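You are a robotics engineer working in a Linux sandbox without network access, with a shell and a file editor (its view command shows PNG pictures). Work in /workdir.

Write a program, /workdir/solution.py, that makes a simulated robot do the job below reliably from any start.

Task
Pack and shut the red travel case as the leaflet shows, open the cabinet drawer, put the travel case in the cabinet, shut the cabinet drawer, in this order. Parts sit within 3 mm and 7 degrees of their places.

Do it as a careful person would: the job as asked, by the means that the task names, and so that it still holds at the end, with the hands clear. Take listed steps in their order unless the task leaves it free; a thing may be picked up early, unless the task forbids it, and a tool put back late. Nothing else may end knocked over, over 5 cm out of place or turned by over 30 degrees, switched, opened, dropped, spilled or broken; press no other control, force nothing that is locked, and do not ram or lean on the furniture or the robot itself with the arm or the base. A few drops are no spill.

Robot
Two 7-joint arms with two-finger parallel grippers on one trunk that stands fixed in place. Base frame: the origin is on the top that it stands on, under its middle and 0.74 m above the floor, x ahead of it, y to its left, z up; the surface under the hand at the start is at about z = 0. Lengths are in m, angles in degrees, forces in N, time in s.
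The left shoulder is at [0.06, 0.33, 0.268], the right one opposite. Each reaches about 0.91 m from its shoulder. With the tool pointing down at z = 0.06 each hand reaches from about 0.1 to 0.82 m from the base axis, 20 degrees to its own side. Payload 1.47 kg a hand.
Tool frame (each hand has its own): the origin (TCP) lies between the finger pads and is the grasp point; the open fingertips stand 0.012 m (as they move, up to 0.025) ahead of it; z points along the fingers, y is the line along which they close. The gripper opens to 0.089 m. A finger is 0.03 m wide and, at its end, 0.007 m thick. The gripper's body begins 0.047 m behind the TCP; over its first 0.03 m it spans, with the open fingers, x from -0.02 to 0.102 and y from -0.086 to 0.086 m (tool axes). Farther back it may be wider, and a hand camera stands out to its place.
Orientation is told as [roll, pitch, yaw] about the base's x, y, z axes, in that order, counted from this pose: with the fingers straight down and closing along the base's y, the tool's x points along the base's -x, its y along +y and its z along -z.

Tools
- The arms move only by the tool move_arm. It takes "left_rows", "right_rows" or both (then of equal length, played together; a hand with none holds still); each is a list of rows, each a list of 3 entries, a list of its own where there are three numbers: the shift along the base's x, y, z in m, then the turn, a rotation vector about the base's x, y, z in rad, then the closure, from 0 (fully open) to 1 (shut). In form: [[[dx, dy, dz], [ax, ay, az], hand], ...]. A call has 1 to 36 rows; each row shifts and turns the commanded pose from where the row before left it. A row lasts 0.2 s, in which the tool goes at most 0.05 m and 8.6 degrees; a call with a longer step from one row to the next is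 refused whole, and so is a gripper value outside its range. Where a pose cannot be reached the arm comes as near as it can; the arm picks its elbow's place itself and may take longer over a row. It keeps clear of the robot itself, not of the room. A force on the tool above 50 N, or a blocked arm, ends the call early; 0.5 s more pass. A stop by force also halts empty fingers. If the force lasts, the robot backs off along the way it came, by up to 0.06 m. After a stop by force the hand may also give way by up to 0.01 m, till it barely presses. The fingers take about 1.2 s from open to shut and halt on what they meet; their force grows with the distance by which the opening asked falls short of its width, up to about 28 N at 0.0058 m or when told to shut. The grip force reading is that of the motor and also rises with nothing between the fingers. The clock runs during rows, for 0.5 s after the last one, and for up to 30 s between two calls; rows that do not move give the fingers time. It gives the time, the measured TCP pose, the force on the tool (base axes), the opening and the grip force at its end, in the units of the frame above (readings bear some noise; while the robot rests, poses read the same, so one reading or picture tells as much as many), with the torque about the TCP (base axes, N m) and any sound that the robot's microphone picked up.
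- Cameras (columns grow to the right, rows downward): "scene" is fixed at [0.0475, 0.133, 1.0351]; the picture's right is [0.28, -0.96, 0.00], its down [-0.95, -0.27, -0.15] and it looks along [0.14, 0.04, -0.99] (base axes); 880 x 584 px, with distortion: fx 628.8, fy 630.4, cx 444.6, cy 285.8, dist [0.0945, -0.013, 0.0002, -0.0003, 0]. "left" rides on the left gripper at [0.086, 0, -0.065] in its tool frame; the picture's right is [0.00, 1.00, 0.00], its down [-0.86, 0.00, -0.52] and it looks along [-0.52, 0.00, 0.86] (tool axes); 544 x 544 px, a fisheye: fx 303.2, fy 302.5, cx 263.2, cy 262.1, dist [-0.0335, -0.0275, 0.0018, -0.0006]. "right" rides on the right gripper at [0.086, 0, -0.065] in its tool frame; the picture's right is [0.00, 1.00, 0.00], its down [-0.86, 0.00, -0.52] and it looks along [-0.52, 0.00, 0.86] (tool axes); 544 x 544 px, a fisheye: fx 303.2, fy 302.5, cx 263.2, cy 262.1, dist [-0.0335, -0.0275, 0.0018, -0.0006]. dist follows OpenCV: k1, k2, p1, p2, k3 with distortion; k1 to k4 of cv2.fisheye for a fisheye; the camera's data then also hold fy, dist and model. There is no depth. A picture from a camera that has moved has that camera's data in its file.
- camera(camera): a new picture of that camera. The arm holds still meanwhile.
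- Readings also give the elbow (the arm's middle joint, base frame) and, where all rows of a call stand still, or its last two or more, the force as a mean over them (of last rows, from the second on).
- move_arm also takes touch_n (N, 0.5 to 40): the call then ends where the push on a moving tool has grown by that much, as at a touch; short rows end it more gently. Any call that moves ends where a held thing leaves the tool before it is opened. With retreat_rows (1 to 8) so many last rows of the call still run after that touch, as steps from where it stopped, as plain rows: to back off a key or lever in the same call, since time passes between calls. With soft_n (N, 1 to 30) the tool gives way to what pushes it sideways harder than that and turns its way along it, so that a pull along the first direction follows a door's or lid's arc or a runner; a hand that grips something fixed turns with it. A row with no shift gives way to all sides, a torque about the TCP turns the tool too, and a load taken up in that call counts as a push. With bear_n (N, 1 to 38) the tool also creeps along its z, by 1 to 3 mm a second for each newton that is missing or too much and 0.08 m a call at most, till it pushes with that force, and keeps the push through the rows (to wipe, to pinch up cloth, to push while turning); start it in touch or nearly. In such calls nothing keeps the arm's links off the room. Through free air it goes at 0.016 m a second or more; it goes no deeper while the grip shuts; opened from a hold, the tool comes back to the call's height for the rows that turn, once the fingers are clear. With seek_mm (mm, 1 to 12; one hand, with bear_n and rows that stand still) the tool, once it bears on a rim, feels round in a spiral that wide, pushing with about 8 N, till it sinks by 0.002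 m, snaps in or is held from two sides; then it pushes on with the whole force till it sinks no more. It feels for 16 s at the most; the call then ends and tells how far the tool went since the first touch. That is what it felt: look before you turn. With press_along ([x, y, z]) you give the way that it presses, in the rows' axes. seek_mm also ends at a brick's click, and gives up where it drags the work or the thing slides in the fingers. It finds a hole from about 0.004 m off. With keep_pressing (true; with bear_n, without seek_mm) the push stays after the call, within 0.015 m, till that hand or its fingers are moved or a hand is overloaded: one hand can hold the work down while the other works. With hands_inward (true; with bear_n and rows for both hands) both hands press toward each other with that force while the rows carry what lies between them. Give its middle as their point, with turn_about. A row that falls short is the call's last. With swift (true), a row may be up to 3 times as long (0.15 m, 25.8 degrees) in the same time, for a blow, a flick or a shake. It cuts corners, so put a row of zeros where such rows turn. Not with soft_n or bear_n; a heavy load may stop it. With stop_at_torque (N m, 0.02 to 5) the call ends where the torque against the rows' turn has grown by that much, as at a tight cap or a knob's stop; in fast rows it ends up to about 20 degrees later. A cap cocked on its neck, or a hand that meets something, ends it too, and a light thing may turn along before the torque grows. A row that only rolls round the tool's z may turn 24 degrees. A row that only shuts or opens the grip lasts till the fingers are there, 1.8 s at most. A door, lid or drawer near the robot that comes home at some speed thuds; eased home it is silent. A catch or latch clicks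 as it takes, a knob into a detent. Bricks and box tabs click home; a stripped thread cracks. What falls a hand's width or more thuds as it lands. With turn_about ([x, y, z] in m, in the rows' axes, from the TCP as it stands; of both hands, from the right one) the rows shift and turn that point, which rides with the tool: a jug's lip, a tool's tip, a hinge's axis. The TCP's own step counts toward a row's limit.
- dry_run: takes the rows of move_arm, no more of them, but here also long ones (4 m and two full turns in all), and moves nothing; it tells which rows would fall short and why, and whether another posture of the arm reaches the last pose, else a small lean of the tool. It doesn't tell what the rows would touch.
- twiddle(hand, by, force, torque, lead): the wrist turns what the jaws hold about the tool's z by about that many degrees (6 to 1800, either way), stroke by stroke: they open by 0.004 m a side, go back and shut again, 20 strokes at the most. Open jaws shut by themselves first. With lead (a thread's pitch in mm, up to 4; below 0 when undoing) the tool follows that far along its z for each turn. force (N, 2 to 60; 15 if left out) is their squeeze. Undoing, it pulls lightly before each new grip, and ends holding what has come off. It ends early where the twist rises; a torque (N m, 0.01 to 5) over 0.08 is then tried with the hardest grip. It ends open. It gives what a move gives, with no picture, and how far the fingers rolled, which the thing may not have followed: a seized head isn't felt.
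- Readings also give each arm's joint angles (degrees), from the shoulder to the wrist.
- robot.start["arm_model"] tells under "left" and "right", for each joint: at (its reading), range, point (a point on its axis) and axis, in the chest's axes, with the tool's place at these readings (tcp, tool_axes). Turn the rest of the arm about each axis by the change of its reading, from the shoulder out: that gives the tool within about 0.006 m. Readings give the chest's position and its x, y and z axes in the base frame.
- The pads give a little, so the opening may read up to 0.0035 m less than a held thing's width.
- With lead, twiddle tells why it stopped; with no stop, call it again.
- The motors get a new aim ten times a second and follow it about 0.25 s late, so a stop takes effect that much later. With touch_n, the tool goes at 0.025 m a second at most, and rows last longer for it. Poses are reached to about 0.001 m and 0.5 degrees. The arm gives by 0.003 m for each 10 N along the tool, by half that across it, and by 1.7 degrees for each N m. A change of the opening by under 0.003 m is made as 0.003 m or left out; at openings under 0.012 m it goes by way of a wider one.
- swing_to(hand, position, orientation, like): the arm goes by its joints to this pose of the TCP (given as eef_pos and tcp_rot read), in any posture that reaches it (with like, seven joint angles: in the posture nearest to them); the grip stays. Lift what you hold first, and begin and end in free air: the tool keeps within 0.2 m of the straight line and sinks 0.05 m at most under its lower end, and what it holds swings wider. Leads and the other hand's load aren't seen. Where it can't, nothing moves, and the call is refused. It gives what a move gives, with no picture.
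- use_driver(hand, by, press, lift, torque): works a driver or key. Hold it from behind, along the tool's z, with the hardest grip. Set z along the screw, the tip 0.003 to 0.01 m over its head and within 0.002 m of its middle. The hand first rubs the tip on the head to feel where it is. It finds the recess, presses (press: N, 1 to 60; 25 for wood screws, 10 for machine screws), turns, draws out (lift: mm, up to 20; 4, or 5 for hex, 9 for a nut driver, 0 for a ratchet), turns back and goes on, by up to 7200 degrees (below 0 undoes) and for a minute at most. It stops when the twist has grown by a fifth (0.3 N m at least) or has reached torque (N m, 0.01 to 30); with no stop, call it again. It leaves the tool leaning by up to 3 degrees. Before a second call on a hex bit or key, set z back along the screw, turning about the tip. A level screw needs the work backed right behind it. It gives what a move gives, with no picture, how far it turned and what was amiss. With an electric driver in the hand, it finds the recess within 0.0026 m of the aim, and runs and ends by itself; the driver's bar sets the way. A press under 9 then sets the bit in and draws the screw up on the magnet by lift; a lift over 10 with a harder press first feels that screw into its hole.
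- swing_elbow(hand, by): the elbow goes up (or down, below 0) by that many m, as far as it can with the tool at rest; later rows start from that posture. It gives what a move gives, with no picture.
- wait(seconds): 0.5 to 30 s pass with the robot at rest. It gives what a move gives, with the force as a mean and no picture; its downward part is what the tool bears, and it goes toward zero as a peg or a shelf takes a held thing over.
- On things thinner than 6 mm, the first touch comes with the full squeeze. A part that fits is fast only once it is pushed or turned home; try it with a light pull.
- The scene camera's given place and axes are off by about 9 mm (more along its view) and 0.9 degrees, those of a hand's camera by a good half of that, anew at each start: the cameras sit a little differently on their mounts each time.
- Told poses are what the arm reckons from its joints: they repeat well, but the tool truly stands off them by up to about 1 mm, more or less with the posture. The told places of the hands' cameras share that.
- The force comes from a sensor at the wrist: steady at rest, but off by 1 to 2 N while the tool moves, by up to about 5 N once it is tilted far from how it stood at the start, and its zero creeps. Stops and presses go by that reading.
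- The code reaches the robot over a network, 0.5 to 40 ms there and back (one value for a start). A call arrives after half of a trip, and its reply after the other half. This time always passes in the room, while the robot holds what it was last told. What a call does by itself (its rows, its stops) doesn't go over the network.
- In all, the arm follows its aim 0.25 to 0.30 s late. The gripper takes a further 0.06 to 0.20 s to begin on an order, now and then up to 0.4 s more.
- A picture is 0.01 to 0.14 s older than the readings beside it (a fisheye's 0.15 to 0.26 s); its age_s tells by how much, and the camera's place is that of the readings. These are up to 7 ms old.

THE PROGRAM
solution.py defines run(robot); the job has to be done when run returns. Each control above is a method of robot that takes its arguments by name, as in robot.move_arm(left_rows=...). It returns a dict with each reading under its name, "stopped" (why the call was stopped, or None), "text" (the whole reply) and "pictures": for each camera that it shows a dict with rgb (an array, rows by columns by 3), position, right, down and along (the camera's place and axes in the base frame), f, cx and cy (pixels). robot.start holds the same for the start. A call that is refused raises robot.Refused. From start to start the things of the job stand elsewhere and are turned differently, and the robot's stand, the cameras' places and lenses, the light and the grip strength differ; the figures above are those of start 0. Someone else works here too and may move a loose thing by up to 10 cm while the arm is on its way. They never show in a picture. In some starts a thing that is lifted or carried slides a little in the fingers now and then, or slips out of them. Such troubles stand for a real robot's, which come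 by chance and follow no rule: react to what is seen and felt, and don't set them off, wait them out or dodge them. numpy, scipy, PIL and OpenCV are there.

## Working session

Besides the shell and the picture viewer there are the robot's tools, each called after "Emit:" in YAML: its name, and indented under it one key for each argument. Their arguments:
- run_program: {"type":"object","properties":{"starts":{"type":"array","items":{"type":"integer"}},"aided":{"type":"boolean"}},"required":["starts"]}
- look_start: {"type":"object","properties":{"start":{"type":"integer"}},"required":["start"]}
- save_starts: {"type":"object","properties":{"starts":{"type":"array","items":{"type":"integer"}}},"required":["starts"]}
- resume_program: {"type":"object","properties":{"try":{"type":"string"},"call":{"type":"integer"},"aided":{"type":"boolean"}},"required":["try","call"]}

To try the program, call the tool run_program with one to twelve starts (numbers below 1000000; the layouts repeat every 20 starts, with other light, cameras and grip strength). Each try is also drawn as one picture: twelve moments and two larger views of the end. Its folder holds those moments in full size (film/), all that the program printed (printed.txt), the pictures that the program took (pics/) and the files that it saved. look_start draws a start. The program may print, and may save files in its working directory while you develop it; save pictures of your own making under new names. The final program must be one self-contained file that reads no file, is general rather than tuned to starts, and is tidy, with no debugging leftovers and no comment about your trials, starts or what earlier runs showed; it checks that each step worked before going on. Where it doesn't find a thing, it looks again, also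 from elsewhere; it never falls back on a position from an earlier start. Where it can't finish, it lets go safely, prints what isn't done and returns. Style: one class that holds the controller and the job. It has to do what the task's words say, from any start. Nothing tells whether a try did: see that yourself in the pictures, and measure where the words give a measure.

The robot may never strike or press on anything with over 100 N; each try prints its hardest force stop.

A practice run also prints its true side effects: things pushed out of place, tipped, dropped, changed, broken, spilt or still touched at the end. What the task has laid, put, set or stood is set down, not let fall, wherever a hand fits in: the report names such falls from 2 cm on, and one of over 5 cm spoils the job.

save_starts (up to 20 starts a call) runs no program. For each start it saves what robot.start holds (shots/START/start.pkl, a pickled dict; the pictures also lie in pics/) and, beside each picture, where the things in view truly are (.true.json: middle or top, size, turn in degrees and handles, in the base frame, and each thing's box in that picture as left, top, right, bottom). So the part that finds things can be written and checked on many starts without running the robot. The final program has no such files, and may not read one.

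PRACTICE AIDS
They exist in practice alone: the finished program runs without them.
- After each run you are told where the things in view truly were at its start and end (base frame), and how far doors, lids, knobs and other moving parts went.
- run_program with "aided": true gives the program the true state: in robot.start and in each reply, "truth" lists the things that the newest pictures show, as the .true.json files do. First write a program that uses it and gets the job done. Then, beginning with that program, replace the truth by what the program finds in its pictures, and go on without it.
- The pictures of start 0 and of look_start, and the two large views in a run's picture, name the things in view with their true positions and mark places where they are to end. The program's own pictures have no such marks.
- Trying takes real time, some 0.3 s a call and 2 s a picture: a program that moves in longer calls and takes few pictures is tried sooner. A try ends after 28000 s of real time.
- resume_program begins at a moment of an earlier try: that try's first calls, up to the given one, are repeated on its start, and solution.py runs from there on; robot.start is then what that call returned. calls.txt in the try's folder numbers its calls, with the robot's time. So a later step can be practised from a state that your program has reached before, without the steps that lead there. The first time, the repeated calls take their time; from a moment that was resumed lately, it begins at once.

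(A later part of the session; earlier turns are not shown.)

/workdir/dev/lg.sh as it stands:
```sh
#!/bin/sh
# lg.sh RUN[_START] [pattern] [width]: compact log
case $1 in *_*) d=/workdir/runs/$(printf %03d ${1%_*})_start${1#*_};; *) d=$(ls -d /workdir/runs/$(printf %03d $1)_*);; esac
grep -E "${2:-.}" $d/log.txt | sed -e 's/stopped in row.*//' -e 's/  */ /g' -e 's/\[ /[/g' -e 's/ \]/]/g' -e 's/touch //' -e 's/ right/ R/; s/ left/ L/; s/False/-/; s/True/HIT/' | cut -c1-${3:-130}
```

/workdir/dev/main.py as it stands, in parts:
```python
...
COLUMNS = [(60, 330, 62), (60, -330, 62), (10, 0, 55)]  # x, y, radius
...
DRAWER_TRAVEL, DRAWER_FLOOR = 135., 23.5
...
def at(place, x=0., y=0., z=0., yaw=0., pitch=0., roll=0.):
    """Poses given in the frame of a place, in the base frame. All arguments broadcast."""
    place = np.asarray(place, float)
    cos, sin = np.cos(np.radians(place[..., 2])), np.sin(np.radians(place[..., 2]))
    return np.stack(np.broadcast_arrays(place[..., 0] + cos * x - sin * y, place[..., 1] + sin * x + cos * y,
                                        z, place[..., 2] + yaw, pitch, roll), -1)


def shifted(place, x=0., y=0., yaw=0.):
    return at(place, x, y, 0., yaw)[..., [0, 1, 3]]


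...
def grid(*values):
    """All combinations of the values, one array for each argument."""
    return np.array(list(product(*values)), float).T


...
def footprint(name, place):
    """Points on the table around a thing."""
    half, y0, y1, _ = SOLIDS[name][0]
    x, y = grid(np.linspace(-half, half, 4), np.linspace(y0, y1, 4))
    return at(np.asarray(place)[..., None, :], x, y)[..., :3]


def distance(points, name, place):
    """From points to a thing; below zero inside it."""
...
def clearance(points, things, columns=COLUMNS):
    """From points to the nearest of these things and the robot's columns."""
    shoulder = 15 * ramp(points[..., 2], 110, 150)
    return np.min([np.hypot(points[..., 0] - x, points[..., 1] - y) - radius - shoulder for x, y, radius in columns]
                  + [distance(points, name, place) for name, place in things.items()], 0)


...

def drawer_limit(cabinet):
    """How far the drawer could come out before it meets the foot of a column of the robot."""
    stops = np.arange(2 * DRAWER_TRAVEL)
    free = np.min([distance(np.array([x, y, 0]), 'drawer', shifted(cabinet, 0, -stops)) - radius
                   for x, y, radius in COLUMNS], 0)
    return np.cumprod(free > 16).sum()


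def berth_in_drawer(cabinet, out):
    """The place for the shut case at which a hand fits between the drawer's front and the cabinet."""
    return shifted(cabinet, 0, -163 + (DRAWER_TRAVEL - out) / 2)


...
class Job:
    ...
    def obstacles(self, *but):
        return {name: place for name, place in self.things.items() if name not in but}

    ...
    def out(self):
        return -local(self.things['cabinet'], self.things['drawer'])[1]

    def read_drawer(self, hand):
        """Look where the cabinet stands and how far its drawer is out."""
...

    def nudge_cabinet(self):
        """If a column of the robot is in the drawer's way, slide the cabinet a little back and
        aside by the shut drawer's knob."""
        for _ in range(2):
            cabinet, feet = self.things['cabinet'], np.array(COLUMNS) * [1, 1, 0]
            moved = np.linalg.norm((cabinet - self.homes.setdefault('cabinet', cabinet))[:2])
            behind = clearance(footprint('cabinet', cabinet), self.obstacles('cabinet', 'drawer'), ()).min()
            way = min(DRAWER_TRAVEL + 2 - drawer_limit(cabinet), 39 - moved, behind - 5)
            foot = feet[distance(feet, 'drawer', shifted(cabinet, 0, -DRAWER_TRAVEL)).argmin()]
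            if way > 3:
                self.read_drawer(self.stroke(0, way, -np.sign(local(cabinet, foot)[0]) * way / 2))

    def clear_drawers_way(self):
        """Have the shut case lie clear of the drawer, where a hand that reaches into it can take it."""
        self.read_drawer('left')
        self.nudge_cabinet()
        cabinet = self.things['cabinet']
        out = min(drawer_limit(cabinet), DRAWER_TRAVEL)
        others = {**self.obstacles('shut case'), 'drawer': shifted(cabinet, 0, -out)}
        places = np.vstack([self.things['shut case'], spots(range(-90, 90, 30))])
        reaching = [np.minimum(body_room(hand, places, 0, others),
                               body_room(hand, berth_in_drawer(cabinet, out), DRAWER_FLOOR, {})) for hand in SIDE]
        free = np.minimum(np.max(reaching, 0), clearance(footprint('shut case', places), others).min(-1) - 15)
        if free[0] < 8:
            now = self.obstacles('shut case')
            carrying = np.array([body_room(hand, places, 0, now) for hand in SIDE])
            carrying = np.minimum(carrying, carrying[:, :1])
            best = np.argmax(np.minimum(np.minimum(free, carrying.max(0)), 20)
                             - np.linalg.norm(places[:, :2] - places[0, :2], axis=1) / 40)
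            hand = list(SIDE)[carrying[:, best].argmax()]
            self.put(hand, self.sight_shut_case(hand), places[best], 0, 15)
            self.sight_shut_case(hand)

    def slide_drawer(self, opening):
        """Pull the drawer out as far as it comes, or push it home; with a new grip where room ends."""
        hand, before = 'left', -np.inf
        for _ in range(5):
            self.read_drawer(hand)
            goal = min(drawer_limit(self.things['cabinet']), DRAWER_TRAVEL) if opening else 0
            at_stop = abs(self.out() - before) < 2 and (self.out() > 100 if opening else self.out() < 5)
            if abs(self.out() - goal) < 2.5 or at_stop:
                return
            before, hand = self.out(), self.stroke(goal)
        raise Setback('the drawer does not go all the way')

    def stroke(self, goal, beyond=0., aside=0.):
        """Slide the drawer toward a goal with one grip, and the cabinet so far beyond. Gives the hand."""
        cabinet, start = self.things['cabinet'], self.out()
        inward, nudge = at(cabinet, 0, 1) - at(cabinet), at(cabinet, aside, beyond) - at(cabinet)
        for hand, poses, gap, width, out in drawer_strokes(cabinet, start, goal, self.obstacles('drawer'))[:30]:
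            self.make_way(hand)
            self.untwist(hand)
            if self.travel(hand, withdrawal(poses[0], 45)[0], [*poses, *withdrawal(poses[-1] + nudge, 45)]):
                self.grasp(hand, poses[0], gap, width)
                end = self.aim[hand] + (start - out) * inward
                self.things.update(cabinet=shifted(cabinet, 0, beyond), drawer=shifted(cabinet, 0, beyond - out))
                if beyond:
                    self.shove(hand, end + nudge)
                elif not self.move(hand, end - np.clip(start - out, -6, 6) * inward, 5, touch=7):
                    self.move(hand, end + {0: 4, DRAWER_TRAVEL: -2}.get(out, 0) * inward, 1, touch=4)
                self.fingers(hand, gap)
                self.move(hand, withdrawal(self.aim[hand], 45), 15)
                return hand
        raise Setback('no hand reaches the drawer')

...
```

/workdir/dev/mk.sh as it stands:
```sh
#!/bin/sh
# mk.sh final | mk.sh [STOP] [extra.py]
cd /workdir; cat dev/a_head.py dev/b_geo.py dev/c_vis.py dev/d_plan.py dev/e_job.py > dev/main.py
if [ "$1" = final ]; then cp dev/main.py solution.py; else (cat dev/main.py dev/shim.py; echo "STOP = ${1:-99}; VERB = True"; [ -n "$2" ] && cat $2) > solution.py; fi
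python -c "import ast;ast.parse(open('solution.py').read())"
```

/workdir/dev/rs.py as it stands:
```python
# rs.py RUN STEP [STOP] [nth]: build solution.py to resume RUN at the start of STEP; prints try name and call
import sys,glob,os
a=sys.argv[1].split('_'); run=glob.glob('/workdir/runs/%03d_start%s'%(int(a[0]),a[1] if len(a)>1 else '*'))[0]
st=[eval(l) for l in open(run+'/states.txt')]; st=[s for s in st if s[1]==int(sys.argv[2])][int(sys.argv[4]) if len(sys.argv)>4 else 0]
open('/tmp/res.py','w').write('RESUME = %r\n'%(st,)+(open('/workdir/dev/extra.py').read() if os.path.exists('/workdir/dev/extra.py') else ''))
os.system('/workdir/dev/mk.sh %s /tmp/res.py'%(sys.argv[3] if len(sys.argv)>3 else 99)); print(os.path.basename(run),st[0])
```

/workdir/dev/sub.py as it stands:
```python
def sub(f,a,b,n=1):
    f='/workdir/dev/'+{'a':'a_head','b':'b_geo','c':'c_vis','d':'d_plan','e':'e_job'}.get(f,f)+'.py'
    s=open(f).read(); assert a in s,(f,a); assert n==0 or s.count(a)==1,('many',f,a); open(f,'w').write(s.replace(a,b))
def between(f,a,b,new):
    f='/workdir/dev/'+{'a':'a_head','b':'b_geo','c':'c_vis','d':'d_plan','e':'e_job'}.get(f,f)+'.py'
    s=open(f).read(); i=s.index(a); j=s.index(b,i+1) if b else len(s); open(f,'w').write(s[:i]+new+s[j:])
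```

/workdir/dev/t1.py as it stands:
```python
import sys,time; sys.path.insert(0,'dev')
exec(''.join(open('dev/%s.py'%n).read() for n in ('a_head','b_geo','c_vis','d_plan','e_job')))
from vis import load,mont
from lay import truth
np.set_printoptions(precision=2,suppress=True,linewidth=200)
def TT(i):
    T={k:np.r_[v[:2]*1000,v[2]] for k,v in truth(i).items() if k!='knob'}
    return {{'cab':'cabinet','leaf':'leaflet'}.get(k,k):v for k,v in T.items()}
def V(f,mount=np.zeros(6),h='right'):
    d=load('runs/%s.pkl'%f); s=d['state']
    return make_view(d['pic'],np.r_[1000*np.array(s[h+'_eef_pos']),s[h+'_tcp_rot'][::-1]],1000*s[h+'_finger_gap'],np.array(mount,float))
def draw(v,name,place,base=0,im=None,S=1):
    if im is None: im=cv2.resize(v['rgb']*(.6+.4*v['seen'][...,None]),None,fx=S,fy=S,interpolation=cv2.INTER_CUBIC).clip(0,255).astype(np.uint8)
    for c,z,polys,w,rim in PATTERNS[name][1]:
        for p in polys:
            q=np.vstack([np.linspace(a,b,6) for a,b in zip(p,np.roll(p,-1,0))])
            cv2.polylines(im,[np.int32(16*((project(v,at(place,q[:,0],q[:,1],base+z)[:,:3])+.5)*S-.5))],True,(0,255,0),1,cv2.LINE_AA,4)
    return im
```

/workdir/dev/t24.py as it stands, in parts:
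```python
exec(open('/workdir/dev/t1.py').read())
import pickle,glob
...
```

Emit:
run_program:
  starts: [141,147,156,158,148,151,157,140,142,146]
  aided: true

```text
start 141: the program ran to its end; ended at 1498 s after 998 calls; force stops 0; side effects: none; picture: runs/096_start141/film.png
truly, at the start (base frame, m): travel case middle [0.329, -0.061, 0.007], turned -35.0 degrees; knurled cuticle pusher middle [0.241, -0.252, 0.02], turned -59.0 degrees; brass ear pick middle [0.323, -0.203, 0.02], turned -59.0 degrees; pocket nail file middle [0.268, -0.235, 0.02], turned -59.0 degrees; fingernail clipper middle [0.213, -0.268, 0.021], turned -59.0 degrees; slant tweezers middle [0.351, -0.186, 0.021], turned -59.0 degrees; toenail clipper middle [0.296, -0.219, 0.022], turned -59.0 degrees; cabinet drawer middle [0.328, 0.252, 0.034], slid to 0.0 (shut 0.0, open 0.135); manicure leaflet middle [0.589, -0.24, 0.133], turned -81.0 degrees; tool rest middle [0.282, -0.227, 0.009], turned -59.0 degrees; toenail clipper elastic middle [0.302, -0.061, 0.008], slid to -0.0 (shut 0.0, open 0.004); slant tweezers elastic middle [0.311, -0.047, 0.007], slid to -0.0 (shut 0.0, open 0.004); fingernail clipper elastic middle [0.32, -0.034, 0.007], slid to -0.0 (shut 0.0, open 0.004); travel case lid middle [0.361, -0.013, 0.004], turned to 180.0 degrees (shut 0.0, open 180.0); pocket nail file elastic middle [0.334, -0.014, 0.009], slid to -0.0 (shut 0.0, open 0.004); brass ear pick elastic middle [0.343, -0.001, 0.009], slid to -0.0 (shut 0.0, open 0.004)
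truly, at the end (base frame, m): cabinet drawer middle [0.358, 0.246, 0.034], slid to 0.0 (shut 0.0, open 0.135)
truly, parts that move: cabinet drawer slides from 0 (shut) to 135 (open) mm: 0 at the start, 0 to 132.4 on the way, 0 at the end; toenail clipper elastic slides from 0 (shut) to 4 (open) mm: -0 at the start, -0 to 0.4 on the way, 0.3 at the end; slant tweezers elastic slides from 0 (shut) to 4 (open) mm: -0 at the start, -0 to 0.4 on the way, 0.4 at the end; fingernail clipper elastic slides from 0 (shut) to 4 (open) mm: -0 at the start, -0 to 0.4 on the way, 0.2 at the end; travel case lid turns from 0 (shut) to 180 (open) degrees: 180 at the start, -0 to 181 on the way, -0 at the end; pocket nail file elastic slides from 0 (shut) to 4 (open) mm: -0 at the start, -0 to 0.3 on the way, 0.3 at the end; brass ear pick elastic slides from 0 (shut) to 4 (open) mm: -0 at the start, -0 to 0.3 on the way, 0.3 at the end; knurled cuticle pusher elastic slides from 0 (shut) to 4 (open) mm: -0 at the start, -0 to 0.3 on the way, 0.3 at the end
Done.

start 147: the program ran to its end; ended at 1644 s after 1021 calls; force stops 0; side effects: none; picture: runs/096_start147/film.png
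truly, at the start (base frame, m): travel case middle [0.251, -0.046, 0.007], turned 84.0 degrees; knurled cuticle pusher middle [0.113, -0.184, 0.02], turned -89.0 degrees; brass ear pick middle [0.209, -0.183, 0.02], turned -89.0 degrees; pocket nail file middle [0.145, -0.184, 0.02], turned -89.0 degrees; fingernail clipper middle [0.081, -0.185, 0.021], turned -89.0 degrees; slant tweezers middle [0.241, -0.182, 0.021], turned -89.0 degrees; toenail clipper middle [0.177, -0.183, 0.022], turned -89.0 degrees; cabinet drawer middle [0.331, 0.279, 0.034], slid to 0.0 (shut 0.0, open 0.135); manicure leaflet middle [0.542, -0.181, 0.133], turned -81.0 degrees; one drawer cabinet middle [0.358, 0.287, 0.046], turned -72.0 degrees; toenail clipper elastic middle [0.264, -0.069, 0.008], slid to -0.0 (shut 0.0, open 0.004); slant tweezers elastic middle [0.248, -0.068, 0.007], slid to -0.0 (shut 0.0, open 0.004); fingernail clipper elastic middle [0.232, -0.066, 0.007], slid to -0.0 (shut 0.0, open 0.004); pocket nail file elastic middle [0.207, -0.064, 0.009], slid to -0.0 (shut 0.0, open 0.004); brass ear pick elastic middle [0.191, -0.062, 0.009], slid to -0.0 (shut 0.0, open 0.004); travel case lid middle [0.193, -0.04, 0.004], turned to 180.0 degrees (shut 0.0, open 180.0)
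truly, at the end (base frame, m): travel case middle [0.357, 0.271, 0.03], turned 113.0 degrees; cabinet drawer middle [0.364, 0.273, 0.034], slid to 0.0 (shut 0.0, open 0.135); one drawer cabinet middle [0.39, 0.285, 0.046], turned -65.0 degrees
truly, parts that move: cabinet drawer slides from 0 (shut) to 135 (open) mm: 0 at the start, 0 to 131.3 on the way, 0 at the end; toenail clipper elastic slides from 0 (shut) to 4 (open) mm: -0 at the start, -0 to 0.4 on the way, 0.3 at the end; slant tweezers elastic slides from 0 (shut) to 4 (open) mm: -0 at the start, -0 to 0.5 on the way, 0.4 at the end; fingernail clipper elastic slides from 0 (shut) to 4 (open) mm: -0 at the start, -0 to 0.5 on the way, 0.3 at the end; pocket nail file elastic slides from 0 (shut) to 4 (open) mm: -0 at the start, -0 to 0.3 on the way, 0.3 at the end; brass ear pick elastic slides from 0 (shut) to 4 (open) mm: -0 at the start, -0 to 0.3 on the way, 0.3 at the end; travel case lid turns from 0 (shut) to 180 (open) degrees: 180 at the start, -0 to 181 on the way, -0 at the end; knurled cuticle pusher elastic slides from 0 (shut) to 4 (open) mm: -0 at the start, -0 to 0.3 on the way, 0.3 at the end
Done.

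start 156: the program ran to its end; ended at 1223 s after 796 calls; force stops 0; side effects: none; picture: runs/096_start156/film.png
truly, at the start (base frame, m): travel case middle [0.315, -0.022, 0.007], turned -14.0 degrees; knurled cuticle pusher middle [0.183, -0.248, 0.02], turned -58.0 degrees; brass ear pick middle [0.264, -0.197, 0.02], turned -58.0 degrees; pocket nail file middle [0.21, -0.231, 0.02], turned -58.0 degrees; fingernail clipper middle [0.155, -0.264, 0.021], turned -58.0 degrees; slant tweezers middle [0.291, -0.18, 0.021], turned -58.0 degrees; toenail clipper middle [0.237, -0.214, 0.022], turned -58.0 degrees; cabinet drawer middle [0.319, 0.276, 0.034], slid to 0.0 (shut 0.0, open 0.135); manicure leaflet middle [0.583, -0.108, 0.133], turned -88.0 degrees; knurled cuticle pusher elastic middle [0.311, 0.055, 0.009], slid to -0.0 (shut 0.0, open 0.004); one drawer cabinet middle [0.346, 0.285, 0.046], turned -71.0 degrees; brass ear pick elastic middle [0.308, 0.039, 0.009], slid to -0.0 (shut 0.0, open 0.004); travel case lid middle [0.329, 0.034, 0.004], turned to 180.0 degrees (shut 0.0, open 180.0); pocket nail file elastic middle [0.304, 0.023, 0.009], slid to -0.0 (shut 0.0, open 0.004); tool rest middle [0.223, -0.222, 0.009], turned -58.0 degrees; fingernail clipper elastic middle [0.298, -0.001, 0.007], slid to -0.0 (shut 0.0, open 0.004)
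truly, at the end (base frame, m): travel case middle [0.35, 0.268, 0.03], turned -64.0 degrees; cabinet drawer middle [0.357, 0.271, 0.034], slid to 0.0 (shut 0.0, open 0.135); one drawer cabinet middle [0.383, 0.283, 0.046], turned -64.0 degrees
truly, parts that move: cabinet drawer slides from 0 (shut) to 135 (open) mm: 0 at the start, 0 to 126.2 on the way, 0 at the end; knurled cuticle pusher elastic slides from 0 (shut) to 4 (open) mm: -0 at the start, -0 to 0.3 on the way, 0.3 at the end; brass ear pick elastic slides from 0 (shut) to 4 (open) mm: -0 at the start, -0 to 0.3 on the way, 0.3 at the end; travel case lid turns from 0 (shut) to 180 (open) degrees: 180 at the start, -0 to 181 on the way, -0 at the end; pocket nail file elastic slides from 0 (shut) to 4 (open) mm: -0 at the start, -0 to 0.3 on the way, 0.3 at the end; fingernail clipper elastic slides from 0 (shut) to 4 (open) mm: -0 at the start, -0 to 0.6 on the way, 0.4 at the end; slant tweezers elastic slides from 0 (shut) to 4 (open) mm: -0 at the start, -0 to 0.5 on the way, 0.4 at the end; toenail clipper elastic slides from 0 (shut) to 4 (open) mm: -0 at the start, -0 to 0.6 on the way, 0.5 at the end
Done.

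start 158: the program ran to its end; ended at 1604 s after 1030 calls; force stops 0; side effects: none; picture: runs/096_start158/film.png
truly, at the start (base frame, m): travel case middle [0.162, -0.029, 0.007], turned 146.0 degrees; knurled cuticle pusher middle [0.118, -0.198, 0.02], turned -88.0 degrees; brass ear pick middle [0.214, -0.195, 0.02], turned -88.0 degrees; pocket nail file middle [0.15, -0.197, 0.02], turned -88.0 degrees; fingernail clipper middle [0.086, -0.199, 0.021], turned -88.0 degrees; slant tweezers middle [0.246, -0.194, 0.021], turned -88.0 degrees; toenail clipper middle [0.182, -0.196, 0.022], turned -88.0 degrees; cabinet drawer middle [0.329, 0.202, 0.034], slid to 0.0 (shut 0.0, open 0.135); one drawer cabinet middle [0.358, 0.199, 0.046], turned -97.0 degrees; manicure leaflet middle [0.534, -0.217, 0.133], turned -97.0 degrees; tool rest middle [0.166, -0.196, 0.009], turned -88.0 degrees; pocket nail file elastic middle [0.157, -0.076, 0.009], slid to -0.0 (shut 0.0, open 0.004); brass ear pick elastic middle [0.148, -0.089, 0.009], slid to -0.0 (shut 0.0, open 0.004); fingernail clipper elastic middle [0.171, -0.055, 0.007], slid to -0.0 (shut 0.0, open 0.004); knurled cuticle pusher elastic middle [0.139, -0.103, 0.009], slid to -0.0 (shut 0.0, open 0.004); slant tweezers elastic middle [0.18, -0.042, 0.007], slid to -0.0 (shut 0.0, open 0.004)
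truly, at the end (base frame, m): travel case middle [0.325, 0.205, 0.03], turned -96.0 degrees; cabinet drawer middle [0.329, 0.202, 0.034], slid to -0.0 (shut 0.0, open 0.135)
truly, parts that move: cabinet drawer slides from 0 (shut) to 135 (open) mm: 0 at the start, 0 to 135 on the way, -0 at the end; pocket nail file elastic slides from 0 (shut) to 4 (open) mm: -0 at the start, -0 to 0.3 on the way, 0.3 at the end; brass ear pick elastic slides from 0 (shut) to 4 (open) mm: -0 at the start, -0 to 0.3 on the way, 0.3 at the end; fingernail clipper elastic slides from 0 (shut) to 4 (open) mm: -0 at the start, -0 to 0.6 on the way, 0.4 at the end; knurled cuticle pusher elastic slides from 0 (shut) to 4 (open) mm: -0 at the start, -0 to 0.3 on the way, 0.3 at the end; slant tweezers elastic slides from 0 (shut) to 4 (open) mm: -0 at the start, -0 to 0.5 on the way, 0.4 at the end; toenail clipper elastic slides from 0 (shut) to 4 (open) mm: -0 at the start, -0 to 0.4 on the way, 0.3 at the end; travel case lid turns from 0 (shut) to 180 (open) degrees: 180 at the start, -0 to 181 on the way, -0 at the end
Done.

start 148: the program ran to its end; ended at 1283 s after 854 calls; force stops 0; side effects: none; picture: runs/096_start148/film.png
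truly, at the start (base frame, m): travel case middle [0.304, -0.028, 0.007], turned -74.0 degrees; knurled cuticle pusher middle [0.235, -0.201, 0.02], turned -83.0 degrees; brass ear pick middle [0.33, -0.189, 0.02], turned -83.0 degrees; pocket nail file middle [0.266, -0.197, 0.02], turned -83.0 degrees; fingernail clipper middle [0.203, -0.205, 0.021], turned -83.0 degrees; slant tweezers middle [0.362, -0.185, 0.021], turned -83.0 degrees; toenail clipper middle [0.298, -0.193, 0.022], turned -83.0 degrees; cabinet drawer middle [0.401, 0.362, 0.034], slid to 0.0 (shut 0.0, open 0.135); manicure leaflet middle [0.534, -0.071, 0.133], turned -81.0 degrees; knurled cuticle pusher elastic middle [0.37, 0.013, 0.009], slid to -0.0 (shut 0.0, open 0.004); brass ear pick elastic middle [0.354, 0.009, 0.009], slid to -0.0 (shut 0.0, open 0.004); travel case lid middle [0.36, -0.012, 0.004], turned to 180.0 degrees (shut 0.0, open 180.0); pocket nail file elastic middle [0.338, 0.004, 0.009], slid to -0.0 (shut 0.0, open 0.004); fingernail clipper elastic middle [0.315, -0.002, 0.007], slid to -0.0 (shut 0.0, open 0.004); slant tweezers elastic middle [0.299, -0.006, 0.007], slid to -0.0 (shut 0.0, open 0.004); one drawer cabinet middle [0.429, 0.356, 0.046], turned -102.0 degrees
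truly, at the end (base frame, m): cabinet drawer middle [0.4, 0.361, 0.034], slid to -0.0 (shut 0.0, open 0.135); one drawer cabinet middle [0.429, 0.355, 0.046], turned -101.0 degrees
truly, parts that move: cabinet drawer slides from 0 (shut) to 135 (open) mm: 0 at the start, 0 to 135 on the way, -0 at the end; knurled cuticle pusher elastic slides from 0 (shut) to 4 (open) mm: -0 at the start, -0 to 0.3 on the way, 0.3 at the end; brass ear pick elastic slides from 0 (shut) to 4 (open) mm: -0 at the start, -0 to 0.3 on the way, 0.3 at the end; travel case lid turns from 0 (shut) to 180 (open) degrees: 180 at the start, -0 to 181 on the way, -0 at the end; pocket nail file elastic slides from 0 (shut) to 4 (open) mm: -0 at the start, -0 to 0.3 on the way, 0.3 at the end; fingernail clipper elastic slides from 0 (shut) to 4 (open) mm: -0 at the start, -0 to 0.3 on the way, 0.2 at the end; slant tweezers elastic slides from 0 (shut) to 4 (open) mm: -0 at the start, -0 to 0.5 on the way, 0.4 at the end; toenail clipper elastic slides from 0 (shut) to 4 (open) mm: -0 at the start, -0 to 0.4 on the way, 0.3 at the end
Done.

start 151: the program ran to its end; ended at 1007 s after 694 calls; force stops 0; side effects: none; picture: runs/096_start151/film.png
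truly, at the start (base frame, m): travel case middle [0.321, -0.062, 0.007], turned -41.0 degrees; knurled cuticle pusher middle [0.181, -0.222, 0.02], turned -96.0 degrees; brass ear pick middle [0.276, -0.232, 0.02], turned -96.0 degrees; pocket nail file middle [0.213, -0.225, 0.02], turned -96.0 degrees; fingernail clipper middle [0.149, -0.219, 0.021], turned -96.0 degrees; slant tweezers middle [0.308, -0.235, 0.021], turned -96.0 degrees; toenail clipper middle [0.244, -0.228, 0.022], turned -96.0 degrees; cabinet drawer middle [0.384, 0.248, 0.034], slid to 0.0 (shut 0.0, open 0.135); manicure leaflet middle [0.581, -0.174, 0.133], turned -79.0 degrees; one drawer cabinet middle [0.411, 0.256, 0.046], turned -73.0 degrees; knurled cuticle pusher elastic middle [0.353, 0.009, 0.009], slid to -0.0 (shut 0.0, open 0.004); brass ear pick elastic middle [0.342, -0.004, 0.009], slid to -0.0 (shut 0.0, open 0.004); pocket nail file elastic middle [0.332, -0.016, 0.009], slid to -0.0 (shut 0.0, open 0.004); travel case lid middle [0.359, -0.018, 0.004], turned to 180.0 degrees (shut 0.0, open 180.0); fingernail clipper elastic middle [0.316, -0.035, 0.007], slid to -0.0 (shut 0.0, open 0.004); slant tweezers elastic middle [0.305, -0.047, 0.007], slid to -0.0 (shut 0.0, open 0.004)
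truly, at the end (base frame, m): cabinet drawer middle [0.383, 0.248, 0.034], slid to 0.0 (shut 0.0, open 0.135)
truly, parts that move: cabinet drawer slides from 0 (shut) to 135 (open) mm: 0 at the start, 0 to 135 on the way, 0 at the end; knurled cuticle pusher elastic slides from 0 (shut) to 4 (open) mm: -0 at the start, -0 to 0.3 on the way, 0.3 at the end; brass ear pick elastic slides from 0 (shut) to 4 (open) mm: -0 at the start, -0 to 0.3 on the way, 0.3 at the end; pocket nail file elastic slides from 0 (shut) to 4 (open) mm: -0 at the start, -0 to 0.3 on the way, 0.3 at the end; travel case lid turns from 0 (shut) to 180 (open) degrees: 180 at the start, -0 to 181 on the way, -0 at the end; fingernail clipper elastic slides from 0 (shut) to 4 (open) mm: -0 at the start, -0 to 0.4 on the way, 0.3 at the end; slant tweezers elastic slides from 0 (shut) to 4 (open) mm: -0 at the start, -0 to 0.5 on the way, 0.4 at the end; toenail clipper elastic slides from 0 (shut) to 4 (open) mm: -0 at the start, -0 to 0.5 on the way, 0.4 at the end
Done.

start 157: the program ran to its end; ended at 1385 s after 923 calls; force stops 0; side effects: none; picture: runs/096_start157/film.png
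truly, at the start (base frame, m): travel case middle [0.221, -0.103, 0.007], turned -1.0 degrees; knurled cuticle pusher middle [0.262, -0.216, 0.02], turned -124.0 degrees; brass ear pick middle [0.341, -0.27, 0.02], turned -124.0 degrees; pocket nail file middle [0.289, -0.234, 0.02], turned -124.0 degrees; fingernail clipper middle [0.236, -0.197, 0.021], turned -124.0 degrees; slant tweezers middle [0.368, -0.288, 0.021], turned -124.0 degrees; toenail clipper middle [0.315, -0.252, 0.022], turned -124.0 degrees; cabinet drawer middle [0.425, 0.082, 0.034], slid to 0.0 (shut 0.0, open 0.135); one drawer cabinet middle [0.454, 0.082, 0.046], turned -90.0 degrees; tool rest middle [0.302, -0.243, 0.009], turned -124.0 degrees; travel case lid middle [0.223, -0.045, 0.004], turned to 180.0 degrees (shut 0.0, open 180.0); knurled cuticle pusher elastic middle [0.201, -0.028, 0.009], slid to -0.0 (shut 0.0, open 0.004); brass ear pick elastic middle [0.201, -0.044, 0.009], slid to -0.0 (shut 0.0, open 0.004); manicure leaflet middle [0.673, -0.199, 0.133], turned -86.0 degrees; pocket nail file elastic middle [0.2, -0.061, 0.009], slid to -0.0 (shut 0.0, open 0.004); fingernail clipper elastic middle [0.2, -0.085, 0.007], slid to -0.0 (shut 0.0, open 0.004)
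truly, at the end (base frame, m): cabinet drawer middle [0.425, 0.082, 0.034], slid to 0.0 (shut 0.0, open 0.135)
truly, parts that move: cabinet drawer slides from 0 (shut) to 135 (open) mm: 0 at the start, 0 to 135 on the way, 0 at the end; travel case lid turns from 0 (shut) to 180 (open) degrees: 180 at the start, -0 to 181 on the way, -0 at the end; knurled cuticle pusher elastic slides from 0 (shut) to 4 (open) mm: -0 at the start, -0 to 0.3 on the way, 0.3 at the end; brass ear pick elastic slides from 0 (shut) to 4 (open) mm: -0 at the start, -0 to 0.3 on the way, 0.3 at the end; pocket nail file elastic slides from 0 (shut) to 4 (open) mm: -0 at the start, -0 to 0.3 on the way, 0.3 at the end; fingernail clipper elastic slides from 0 (shut) to 4 (open) mm: -0 at the start, -0 to 0.5 on the way, 0.3 at the end; slant tweezers elastic slides from 0 (shut) to 4 (open) mm: -0 at the start, -0 to 0.5 on the way, 0.4 at the end; toenail clipper elastic slides from 0 (shut) to 4 (open) mm: -0 at the start, -0 to 0.4 on the way, 0.3 at the end
Done.

start 140: the program ran to its end; ended at 1483 s after 1063 calls; force stops 0; side effects: none; picture: runs/096_start140/film.png
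truly, at the start (base frame, m): travel case middle [0.162, 0.135, 0.007], turned 154.0 degrees; knurled cuticle pusher middle [0.143, -0.052, 0.02], turned -118.0 degrees; brass ear pick middle [0.228, -0.097, 0.02], turned -118.0 degrees; pocket nail file middle [0.172, -0.067, 0.02], turned -118.0 degrees; fingernail clipper middle [0.115, -0.037, 0.021], turned -118.0 degrees; slant tweezers middle [0.256, -0.112, 0.021], turned -118.0 degrees; toenail clipper middle [0.2, -0.082, 0.022], turned -118.0 degrees; cabinet drawer middle [0.366, 0.438, 0.034], slid to 0.0 (shut 0.0, open 0.135); manicure leaflet middle [0.57, 0.03, 0.133], turned -88.0 degrees; one drawer cabinet middle [0.394, 0.429, 0.046], turned -108.0 degrees; tool rest middle [0.186, -0.074, 0.009], turned -118.0 degrees; toenail clipper elastic middle [0.188, 0.139, 0.008], slid to -0.0 (shut 0.0, open 0.004); slant tweezers elastic middle [0.181, 0.124, 0.007], slid to -0.0 (shut 0.0, open 0.004); fingernail clipper elastic middle [0.174, 0.11, 0.007], slid to -0.0 (shut 0.0, open 0.004); pocket nail file elastic middle [0.163, 0.088, 0.009], slid to -0.0 (shut 0.0, open 0.004); brass ear pick elastic middle [0.156, 0.073, 0.009], slid to -0.0 (shut 0.0, open 0.004)
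truly, at the end (base frame, m): cabinet drawer middle [0.366, 0.437, 0.034], slid to 0.0 (shut 0.0, open 0.135); one drawer cabinet middle [0.393, 0.429, 0.046], turned -107.0 degrees
truly, parts that move: cabinet drawer slides from 0 (shut) to 135 (open) mm: 0 at the start, 0 to 135 on the way, 0 at the end; toenail clipper elastic slides from 0 (shut) to 4 (open) mm: -0 at the start, -0 to 0.4 on the way, 0.3 at the end; slant tweezers elastic slides from 0 (shut) to 4 (open) mm: -0 at the start, -0 to 0.5 on the way, 0.4 at the end; fingernail clipper elastic slides from 0 (shut) to 4 (open) mm: -0 at the start, -0 to 0.4 on the way, 0.3 at the end; pocket nail file elastic slides from 0 (shut) to 4 (open) mm: -0 at the start, -0 to 0.3 on the way, 0.3 at the end; brass ear pick elastic slides from 0 (shut) to 4 (open) mm: -0 at the start, -0 to 0.3 on the way, 0.3 at the end; knurled cuticle pusher elastic slides from 0 (shut) to 4 (open) mm: -0 at the start, -0 to 0.3 on the way, 0.3 at the end; travel case lid turns from 0 (shut) to 180 (open) degrees: 180 at the start, -0 to 181 on the way, -0 at the end
Done.

start 142: the program ran to its end; ended at 1557 s after 1084 calls; force stops 0; side effects: none; picture: runs/096_start142/film.png
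truly, at the start (base frame, m): travel case middle [0.295, 0.043, 0.007], turned 86.0 degrees; knurled cuticle pusher middle [0.264, -0.227, 0.02], turned -81.0 degrees; brass ear pick middle [0.359, -0.212, 0.02], turned -81.0 degrees; pocket nail file middle [0.296, -0.222, 0.02], turned -81.0 degrees; fingernail clipper middle [0.233, -0.232, 0.021], turned -81.0 degrees; slant tweezers middle [0.391, -0.206, 0.021], turned -81.0 degrees; toenail clipper middle [0.327, -0.217, 0.022], turned -81.0 degrees; cabinet drawer middle [0.37, 0.321, 0.034], slid to 0.0 (shut 0.0, open 0.135); one drawer cabinet middle [0.396, 0.309, 0.046], turned -115.0 degrees; manicure leaflet middle [0.611, -0.136, 0.133], turned -90.0 degrees; toenail clipper elastic middle [0.309, 0.02, 0.008], slid to -0.0 (shut 0.0, open 0.004); slant tweezers elastic middle [0.292, 0.021, 0.007], slid to -0.0 (shut 0.0, open 0.004); fingernail clipper elastic middle [0.276, 0.022, 0.007], slid to -0.0 (shut 0.0, open 0.004); pocket nail file elastic middle [0.252, 0.024, 0.009], slid to -0.0 (shut 0.0, open 0.004); tool rest middle [0.312, -0.219, 0.009], turned -81.0 degrees; brass ear pick elastic middle [0.236, 0.025, 0.009], slid to -0.0 (shut 0.0, open 0.004)
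truly, at the end (base frame, m): cabinet drawer middle [0.37, 0.321, 0.034], slid to -0.0 (shut 0.0, open 0.135); one drawer cabinet middle [0.396, 0.309, 0.046], turned -115.0 degrees
truly, parts that move: cabinet drawer slides from 0 (shut) to 135 (open) mm: 0 at the start, 0 to 135 on the way, -0 at the end; toenail clipper elastic slides from 0 (shut) to 4 (open) mm: -0 at the start, -0 to 0.4 on the way, 0.3 at the end; slant tweezers elastic slides from 0 (shut) to 4 (open) mm: -0 at the start, -0 to 0.5 on the way, 0.4 at the end; fingernail clipper elastic slides from 0 (shut) to 4 (open) mm: -0 at the start, -0 to 0.3 on the way, 0.2 at the end; pocket nail file elastic slides from 0 (shut) to 4 (open) mm: -0 at the start, -0 to 0.3 on the way, 0.3 at the end; brass ear pick elastic slides from 0 (shut) to 4 (open) mm: -0 at the start, -0 to 0.3 on the way, 0.3 at the end; knurled cuticle pusher elastic slides from 0 (shut) to 4 (open) mm: -0 at the start, -0 to 0.3 on the way, 0.3 at the end; travel case lid turns from 0 (shut) to 180 (open) degrees: 180 at the start, -0 to 181 on the way, -0 at the end
pack the tweezers: the right arm stopped: stopped in row 10 (right hand): the held thing left the tool; the commanded pose is now the measured one
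Done.

start 146: the program ran to its end; ended at 1343 s after 894 calls; force stops 0; side effects: none; picture: runs/096_start146/film.png
truly, at the start (base frame, m): travel case middle [0.406, -0.07, 0.007], turned -4.0 degrees; knurled cuticle pusher middle [0.311, -0.305, 0.02], turned -81.0 degrees; brass ear pick middle [0.406, -0.29, 0.02], turned -81.0 degrees; pocket nail file middle [0.342, -0.3, 0.02], turned -81.0 degrees; fingernail clipper middle [0.279, -0.31, 0.021], turned -81.0 degrees; slant tweezers middle [0.437, -0.285, 0.021], turned -81.0 degrees; toenail clipper middle [0.374, -0.295, 0.022], turned -81.0 degrees; cabinet drawer middle [0.367, 0.246, 0.034], slid to 0.0 (shut 0.0, open 0.135); one drawer cabinet middle [0.391, 0.23, 0.046], turned -124.0 degrees; toenail clipper elastic middle [0.383, -0.084, 0.008], slid to -0.0 (shut 0.0, open 0.004); slant tweezers elastic middle [0.384, -0.068, 0.007], slid to -0.0 (shut 0.0, open 0.004); fingernail clipper elastic middle [0.385, -0.052, 0.007], slid to -0.0 (shut 0.0, open 0.004); pocket nail file elastic middle [0.387, -0.027, 0.009], slid to -0.0 (shut 0.0, open 0.004); brass ear pick elastic middle [0.388, -0.011, 0.009], slid to -0.0 (shut 0.0, open 0.004); tool rest middle [0.358, -0.297, 0.009], turned -81.0 degrees; travel case lid middle [0.41, -0.012, 0.004], turned to 180.0 degrees (shut 0.0, open 180.0)
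truly, at the end (base frame, m): cabinet drawer middle [0.367, 0.246, 0.034], slid to 0.0 (shut 0.0, open 0.135)
truly, parts that move: cabinet drawer slides from 0 (shut) to 135 (open) mm: 0 at the start, 0 to 135 on the way, 0 at the end; toenail clipper elastic slides from 0 (shut) to 4 (open) mm: -0 at the start, -0 to 0.4 on the way, 0.3 at the end; slant tweezers elastic slides from 0 (shut) to 4 (open) mm: -0 at the start, -0 to 0.5 on the way, 0.4 at the end; fingernail clipper elastic slides from 0 (shut) to 4 (open) mm: -0 at the start, -0 to 0.4 on the way, 0.3 at the end; pocket nail file elastic slides from 0 (shut) to 4 (open) mm: -0 at the start, -0 to 0.3 on the way, 0.3 at the end; brass ear pick elastic slides from 0 (shut) to 4 (open) mm: -0 at the start, -0 to 0.3 on the way, 0.3 at the end; travel case lid turns from 0 (shut) to 180 (open) degrees: 180 at the start, -0 to 181 on the way, -0 at the end; knurled cuticle pusher elastic slides from 0 (shut) to 4 (open) mm: -0 at the start, -0 to 0.3 on the way, 0.3 at the end
make room to work: the right arm stopped: stopped in row 6 (right hand): the held thing left the tool; the commanded pose is now the measured one
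Done.
```

```bash
cd /workdir && python dev/t17.py 96; python dev/t23.py 96; for s in 141 147 156; do echo; dev/lg.sh 96_$s '== 1[3-7]|fit.*cabinet|match drawer|HIT|True|FAIL|stroke|MOVED (dr|cab)' 110 | awk '/== 13/,/== 16/' | grep -v '0\.[01][0-9]$'; done
```

```text
096_start140 |  0.8/ 0.6  0.4/ 0.1  |  0.4/ 0.6 -0.4/-0.8  |  0.4/ 0.2 -0.4/-1.0  |  0.8/ 0.6  0.4/-0.5  |  1.2/ 0.9  0.0/-1.2  |  0.4/ 0.9  0.4/-0.4 
096_start141 |  0.0/ 0.5  0.0/-0.3  |  0.8/ 1.7 -0.8/-0.7  |  0.8/ 1.4  0.4/ 0.2  |  1.2/ 1.7 -0.8/-0.7  |  0.8/ 1.2  0.0/-0.3  |  1.2/ 2.2 -0.4/-0.5 
096_start142 |  0.8/ 0.4  0.8/ 0.0  |  0.4/-0.1 -0.8/-1.9  |  1.2/ 0.7  1.2/ 0.5  |  2.0/ 2.0  0.8/-0.3  |  1.2/ 1.0  0.0/-1.4  |  0.0/ 0.1  0.4/-0.9 
096_start146 | -0.4/-0.7  0.4/ 0.3  |  1.2/ 1.3 -0.4/-0.1  |  0.8/ 1.0  0.8/ 1.4  |  1.2/ 1.5  0.0/-1.0  |  0.8/ 1.3 -0.4/-0.8  |  0.8/ 1.2  0.0/ 0.5 
096_start147 |  0.0/-0.2  0.4/ 0.0  | -0.4/ 0.3 -0.4/-1.2  |  0.8/ 1.5 -0.4/-1.0  |  0.0/-0.2  0.4/-0.3  |  1.2/ 0.6 -0.4/-1.7  |  0.0/ 0.3  0.4/-0.6 
096_start148 | -0.4/ 0.2  0.8/ 0.9  | -0.4/ 0.1 -0.4/-0.8  |  1.2/ 2.1  0.8/ 0.6  |  1.6/ 2.1  0.0/-0.9  |  0.8/ 0.7  0.0/-0.8  |  0.4/ 1.0  0.0/-0.9 
096_start151 | -1.2/-1.6  0.8/ 0.5  |  0.0/ 0.1  0.0/-0.3  | -1.2/-1.1  0.4/-0.4  |  0.8/ 1.0  1.2/ 0.0  |  0.4/ 0.3  0.8/-0.4  |  1.2/ 1.4  0.4/-0.3 
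096_start156 | -0.4/-1.2  0.4/-0.3  | -0.4/-0.6 -1.2/-1.2  | -0.8/-0.8  1.2/ 0.8  | -0.4/-0.5  0.0/-0.6  | -0.8/-0.9  0.8/-0.1  |  0.4/ 0.4  0.4/-0.2 
096_start157 |  0.8/ 0.5  0.4/ 0.5  |  0.4/ 1.2 -0.8/-0.6  |  0.8/ 1.0  0.8/ 1.0  |  0.8/ 0.5  0.0/-0.0  |  0.8/ 0.6  0.4/-0.1  |  0.8/ 0.8  0.0/-0.3 
096_start158 |  1.2/ 1.8  0.8/ 0.6  |  0.4/ 0.5  0.0/ 0.3  |  1.2/ 1.1  1.2/ 1.1  |  0.0/-0.7 -0.4/-0.8  |  1.6/ 1.1 -0.4/-0.9  |  1.2/ 1.2  0.4/-0.1 
cuticle pusher       true [ 0.   0.2 -0.9] [0.9 0.4 0.6] true-seen [-0.1 -0.3  0.2] [0.5 0.3 0.5]
ear pick             true [ 0.5 -0.7  0.1] [0.7 0.6 0.7] true-seen [ 0.3 -0.2  0. ] [0.4 0.5 0.5]
nail file            true [0.7 0.3 0.7] [0.9 0.8 0.9] true-seen [ 0.2 -0.3 -0.2] [0.4 0.4 0.4]
fingernail clipper   true [ 0.8 -0.5  0. ] [1.  0.3 0.3] true-seen [-0.  -0.7 -0.1] [0.4 0.4 0.2]
toenail clipper      true [ 0.7 -0.8  0.3] [0.6 0.5 0.4] true-seen [-0.1 -0.8  0.2] [0.3 0.4 0.3]
tweezers             true [ 0.9 -0.4 -0. ] [0.6 0.4 0.4] true-seen [ 0.3 -0.6  0. ] [0.3 0.5 0.2]
096_start148 | -0.4  1.9 -1  |  0.1  0.2 -1  |  1.8  2.0 -0! |  2.1 -0.9  0  |  1.4 -0.8  0  |  1.3 -0.9  0 
cuticle pusher       10 end [ 0.1  1.2 -1. ] [0.8 0.5 0.8] change [ 0.   0.7 -0.1] [0.3 0.2 0.3] [0.7 1.1 0.7]
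ear pick             10 end [0.6 0.1 0.1] [0.6 0.4 0.4] change [-0.   0.5 -0.1] [0.3 0.4 0.4] [0.7 1.3 0.7]
nail file            10 end [0.7 1.2 0.7] [0.9 0.5 1. ] change [-0.1  0.6  0.1] [0.3 0.4 0.3] [0.7 1.4 0.7]
fingernail clipper   10 end [ 1.1 -0.5  0.1] [0.8 0.4 0.5] change [0.2 0.  0. ] [0.2 0.2 0.2] [0.5 0.4 0.3]
toenail clipper      10 end [ 0.9 -0.7  0.3] [0.7 0.5 0.3] change [ 0. -0. -0.] [0.3 0.3 0.4] [0.5 0.5 0.7]
tweezers             10 end [ 1.1 -0.5 -0.3] [0.5 0.2 0.5] change [ 0.1 -0.1 -0.2] [0.2 0.3 0.3] [0.5 0.8 0.7]

== 13 clear the drawer's way call 835 t=1203 real 829
 fit shut cabinet (array([356.3, 256.8, -81.3]), 47)
 stroke R
 MOVED drawc [18 -4 0] 0; cabio [18 -3 0] 3
 fit shut cabinet (array([370.9, 252.9, -78.2]), 56)
 stroke R
 MOVED drawc [12 -2 0] 0; cabio [12 -1 0] 2
 fit shut cabinet (array([384. , 252.2, -75.6]), 41)
== 14 open the drawer call 883 t=1278 real 876
 fit shut cabinet (array([384.7, 253.3, -75.6]), 54)
 L HIT [141.3 186.1 54.5 14. -9.9 19.7] off [4.4 0.6 -0.6] F [-2. -3.4 -0.6] gap 22.1 
 stroke L
 MOVED drawc [-128 -33 0] 0
 fit cabinet (array([382.8, 252. , -75.4]), 28)
 match drawer [172.1 194.1 -75.4] d [3. -52.5 0.] 0.86
 L HIT [192.6 129.9 88.4 104.5 -0.1 0.1] off [5.6 1.2 -0.6] F [-0.2 -0.5 0.2] gap 11.5 
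 stroke L
 fit cabinet (array([382.4, 252.1, -75.3]), 37)
 match drawer [171. 196.6 -75.3] d [0. -52.5 0.] 0.86
== 15 put the case in the drawer call 918 t=1348 real 912
 fit cabinet (array([379.2, 251.2, -75.2]), 43)
 match drawer [168.9 193.7 -75.2] d [2. -52. 0.] 0.86
 R HIT [224.6 210.3 56.3 -75.2 -0.3 0.2] off [0.6 -0. 4.8] F [-1.4 -0.2 -2.1] gap 55.9 
== 16 shut the drawer call 946 t=1396 real 949

== 13 clear the drawer's way call 852 t=1331 real 881
 fit shut cabinet (array([356.7, 287.8, -72.2]), 57)
 stroke R
 MOVED drawc [30 -2 0] 0; cabio [31 1 0] 4
 fit shut cabinet (array([387.5, 287. , -68.2]), 60)
 stroke R
 fit shut cabinet (array([389.3, 286. , -67.6]), 44)
== 14 open the drawer call 902 t=1409 real 928
 fit shut cabinet (array([388.1, 287.9, -67.6]), 58)
 L HIT [160.2 185.9 55.1 21.9 -9.7 19.8] off [5.3 -1.4 -0.] F [-1.1 -5.4 0.3] gap 21.6 
 stroke L
 MOVED drawc [-118 -53 0] 0
 fit cabinet (array([385.2, 285.6, -66.7]), 31)
 match drawer [189.6 194.7 -66.7] d [6. -49.5 0.] 0.86
 L HIT [219.3 137.7 88.5 113.5 0.3 -0.2] off [3.4 1.3 -0.5] F [-1.7 -1. 0.6] gap 11.5 
 stroke L
 fit cabinet (array([384.9, 284.8, -66.1]), 39)
 match drawer [187.3 198.7 -66.1] d [-1.5 -49.5 0.] 0.86
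== 15 put the case in the drawer call 940 t=1481 real 967
 fit cabinet (array([386.3, 282.5, -67.]), 44)
 match drawer [189.9 192.5 -67.] d [6. -50. 0.] 0.80
 R HIT [239.4 219.3 53.1 -67.1 0. 0.1] off [-0.1 -0.8 1.6] F [-0.4 -0.2 -0.9] gap 56.1 
== 16 shut the drawer call 968 t=1534 real 1010

== 13 clear the drawer's way call 630 t=934 real 661
 fit shut cabinet (array([345.6, 284.1, -71.3]), 48)
 stroke R
 MOVED drawc [38 -1 0] 0; cabio [38 1 0] 5
 fit shut cabinet (array([382.2, 288.6, -66.1]), 58)
== 14 open the drawer call 669 t=990 real 699
 fit shut cabinet (array([381.6, 285. , -66.4]), 54)
 L HIT [161.8 181.2 55. 23.2 -10. 20.3] off [5.7 -0.7 -0.1] F [-2.2 -2.3 0.5] gap 21.6 
 stroke L
 MOVED drawc [-111 -53 0] 0
 fit cabinet (array([379.1, 282.2, -65.2]), 32)
 match drawer [188.5 194.2 -65.2] d [0. -44. 0.] 0.86
 L HIT [223.2 131.7 88.8 115.2 -0.1 -0.2] off [5.8 1.3 -0.2] F [-0.5 -2.7 0.6] gap 11.6 
 stroke L
 MOVED drawc [-1 -3 0] 0
 fit cabinet (array([378.7, 281.3, -64.8]), 39)
 match drawer [190.8 186.4 -64.8] d [6. -44.5 0.] 0.86
== 15 put the case in the drawer call 722 t=1062 real 753
 fit cabinet (array([378.7, 283.7, -65.1]), 40)
 match drawer [190.8 189.9 -65.1] d [6. -44. 0.] 0.84
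 R HIT [237.6 218. 53.9 -65.1 0. 0.2] off [0.8 0.1 2.4] F [0.3 0.2 0.5] gap 55.9 
== 16 shut the drawer call 747 t=1109 real 790
```

```bash
cd /workdir && python - <<'E'
exec(open('dev/sub.py').read())
between('d','def drawer_limit','def berth_in_drawer','''def drawer_room(cabinet):
    """From the feet of the robot's columns to the drawer, at each mm of its way out."""
    drawers = shifted(cabinet[..., None, :], 0, -1 - np.arange(DRAWER_TRAVEL))
    return np.min([distance(np.array([x, y, 0]), 'drawer', drawers) - radius - 16 for x, y, radius in COLUMNS], 0)


def drawer_limit(cabinet):
    return np.cumprod(drawer_room(cabinet) > 0).sum()


def nudged(cabinet, aside, back):
    """Where the cabinet gets to when its knob is pushed so far."""
    return shifted(cabinet, .58 * aside, back, .27 * aside)


''')
between('e','    def nudge_cabinet','    def clear_drawers_way','''    def nudge_cabinet(self):
        """If the robot is in the drawer's way, slide the cabinet a little by the shut drawer's knob."""
        aside, back = grid(range(-44, 45, 4), range(0, 45, 4))
        home = shifted(self.homes.setdefault('cabinet', self.things['cabinet']), 0, -110)
        for _ in range(2):
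            cabinet = self.things['cabinet']
            places = nudged(cabinet, aside, back)
            moved = np.linalg.norm((shifted(places, 0, -110) - home)[:, :2], axis=1)
            free = clearance(footprint('cabinet', places), self.obstacles('cabinet', 'drawer'), ()).min(-1)
            worth = np.minimum(drawer_room(places).min(-1), 8) - np.hypot(aside, back) / 15
            best = np.argmax(worth - 100 * ((moved > 45) | (free < 5)))
            if drawer_room(cabinet).min() < 3 and (aside[best] or back[best]):
                self.read_drawer(self.stroke(0, aside[best], back[best]))

''')
sub('e',"out = min(drawer_limit(cabinet), DRAWER_TRAVEL)","out = drawer_limit(cabinet)")
sub('e',"goal = min(drawer_limit(self.things['cabinet']), DRAWER_TRAVEL) if opening else 0","goal = drawer_limit(self.things['cabinet']) if opening else 0")
sub('e','''    def stroke(self, goal, beyond=0., aside=0.):
        """Slide the drawer toward a goal with one grip, and the cabinet so far beyond. Gives the hand."""''','''    def stroke(self, goal, aside=0., back=0.):
        """Slide the drawer toward a goal with one grip, or nudge the cabinet so far. Gives the hand."""''')
sub('e',"at(cabinet, aside, beyond) - at(cabinet)","at(cabinet, aside, back) - at(cabinet)")
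sub('e','''                self.things.update(cabinet=shifted(cabinet, 0, beyond), drawer=shifted(cabinet, 0, beyond - out))
                if beyond:
''','''                cabinet = nudged(cabinet, aside, back)
                self.things.update(cabinet=cabinet, drawer=shifted(cabinet, 0, -out))
                if nudge.any():
''')
E
python - <<'E'
exec(open('/workdir/dev/t1.py').read().replace("'dev","'/workdir/dev"))
aside, back = grid(range(-44, 45, 4), range(0, 45, 4))
for i in range(20):
    T=TT(i); c=T['cabinet']
    if drawer_room(c).min()>12: continue
    places = nudged(c, aside, back); home=shifted(c,0,-110)
    moved = np.linalg.norm((shifted(places, 0, -110) - home)[:, :2], axis=1)
    free = clearance(footprint('cabinet', places), {k:v for k,v in T.items() if k=='leaflet'}, ()).min(-1)
    worth = np.minimum(drawer_room(places).min(-1), 8) - np.hypot(aside, back) / 15
    b = np.argmax(worth - 100 * ((moved > 45) | (free < 5)))
    print(i,'%.1f'%drawer_room(c).min(),drawer_limit(c),aside[b],back[b],'%.1f'%drawer_room(places[b]).min(),places[b],berth_in_drawer(places[b],135))
E
python dev/rs.py 96_156 13
```

```text
1 -21.1 113 -12.0 24.0 8.7 [378.62 267.63 -84.24] [216.44 251.27 -84.24]
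2 11.4 135 0.0 0.0 11.4 [ 396.  309. -115.] [ 248.27  377.89 -115.  ]
7 -30.3 104 -16.0 32.0 8.6 [385.57 305.71 -76.32] [227.19 267.17 -76.32]
16 -43.0 90 40.0 8.0 6.6 [361.12 265.67 -60.2 ] [219.67 184.66 -60.2 ]
18 9.7 135 0.0 0.0 9.7 [358. 199. -97.] [196.21 218.86 -97.  ]
096_start156 630
```

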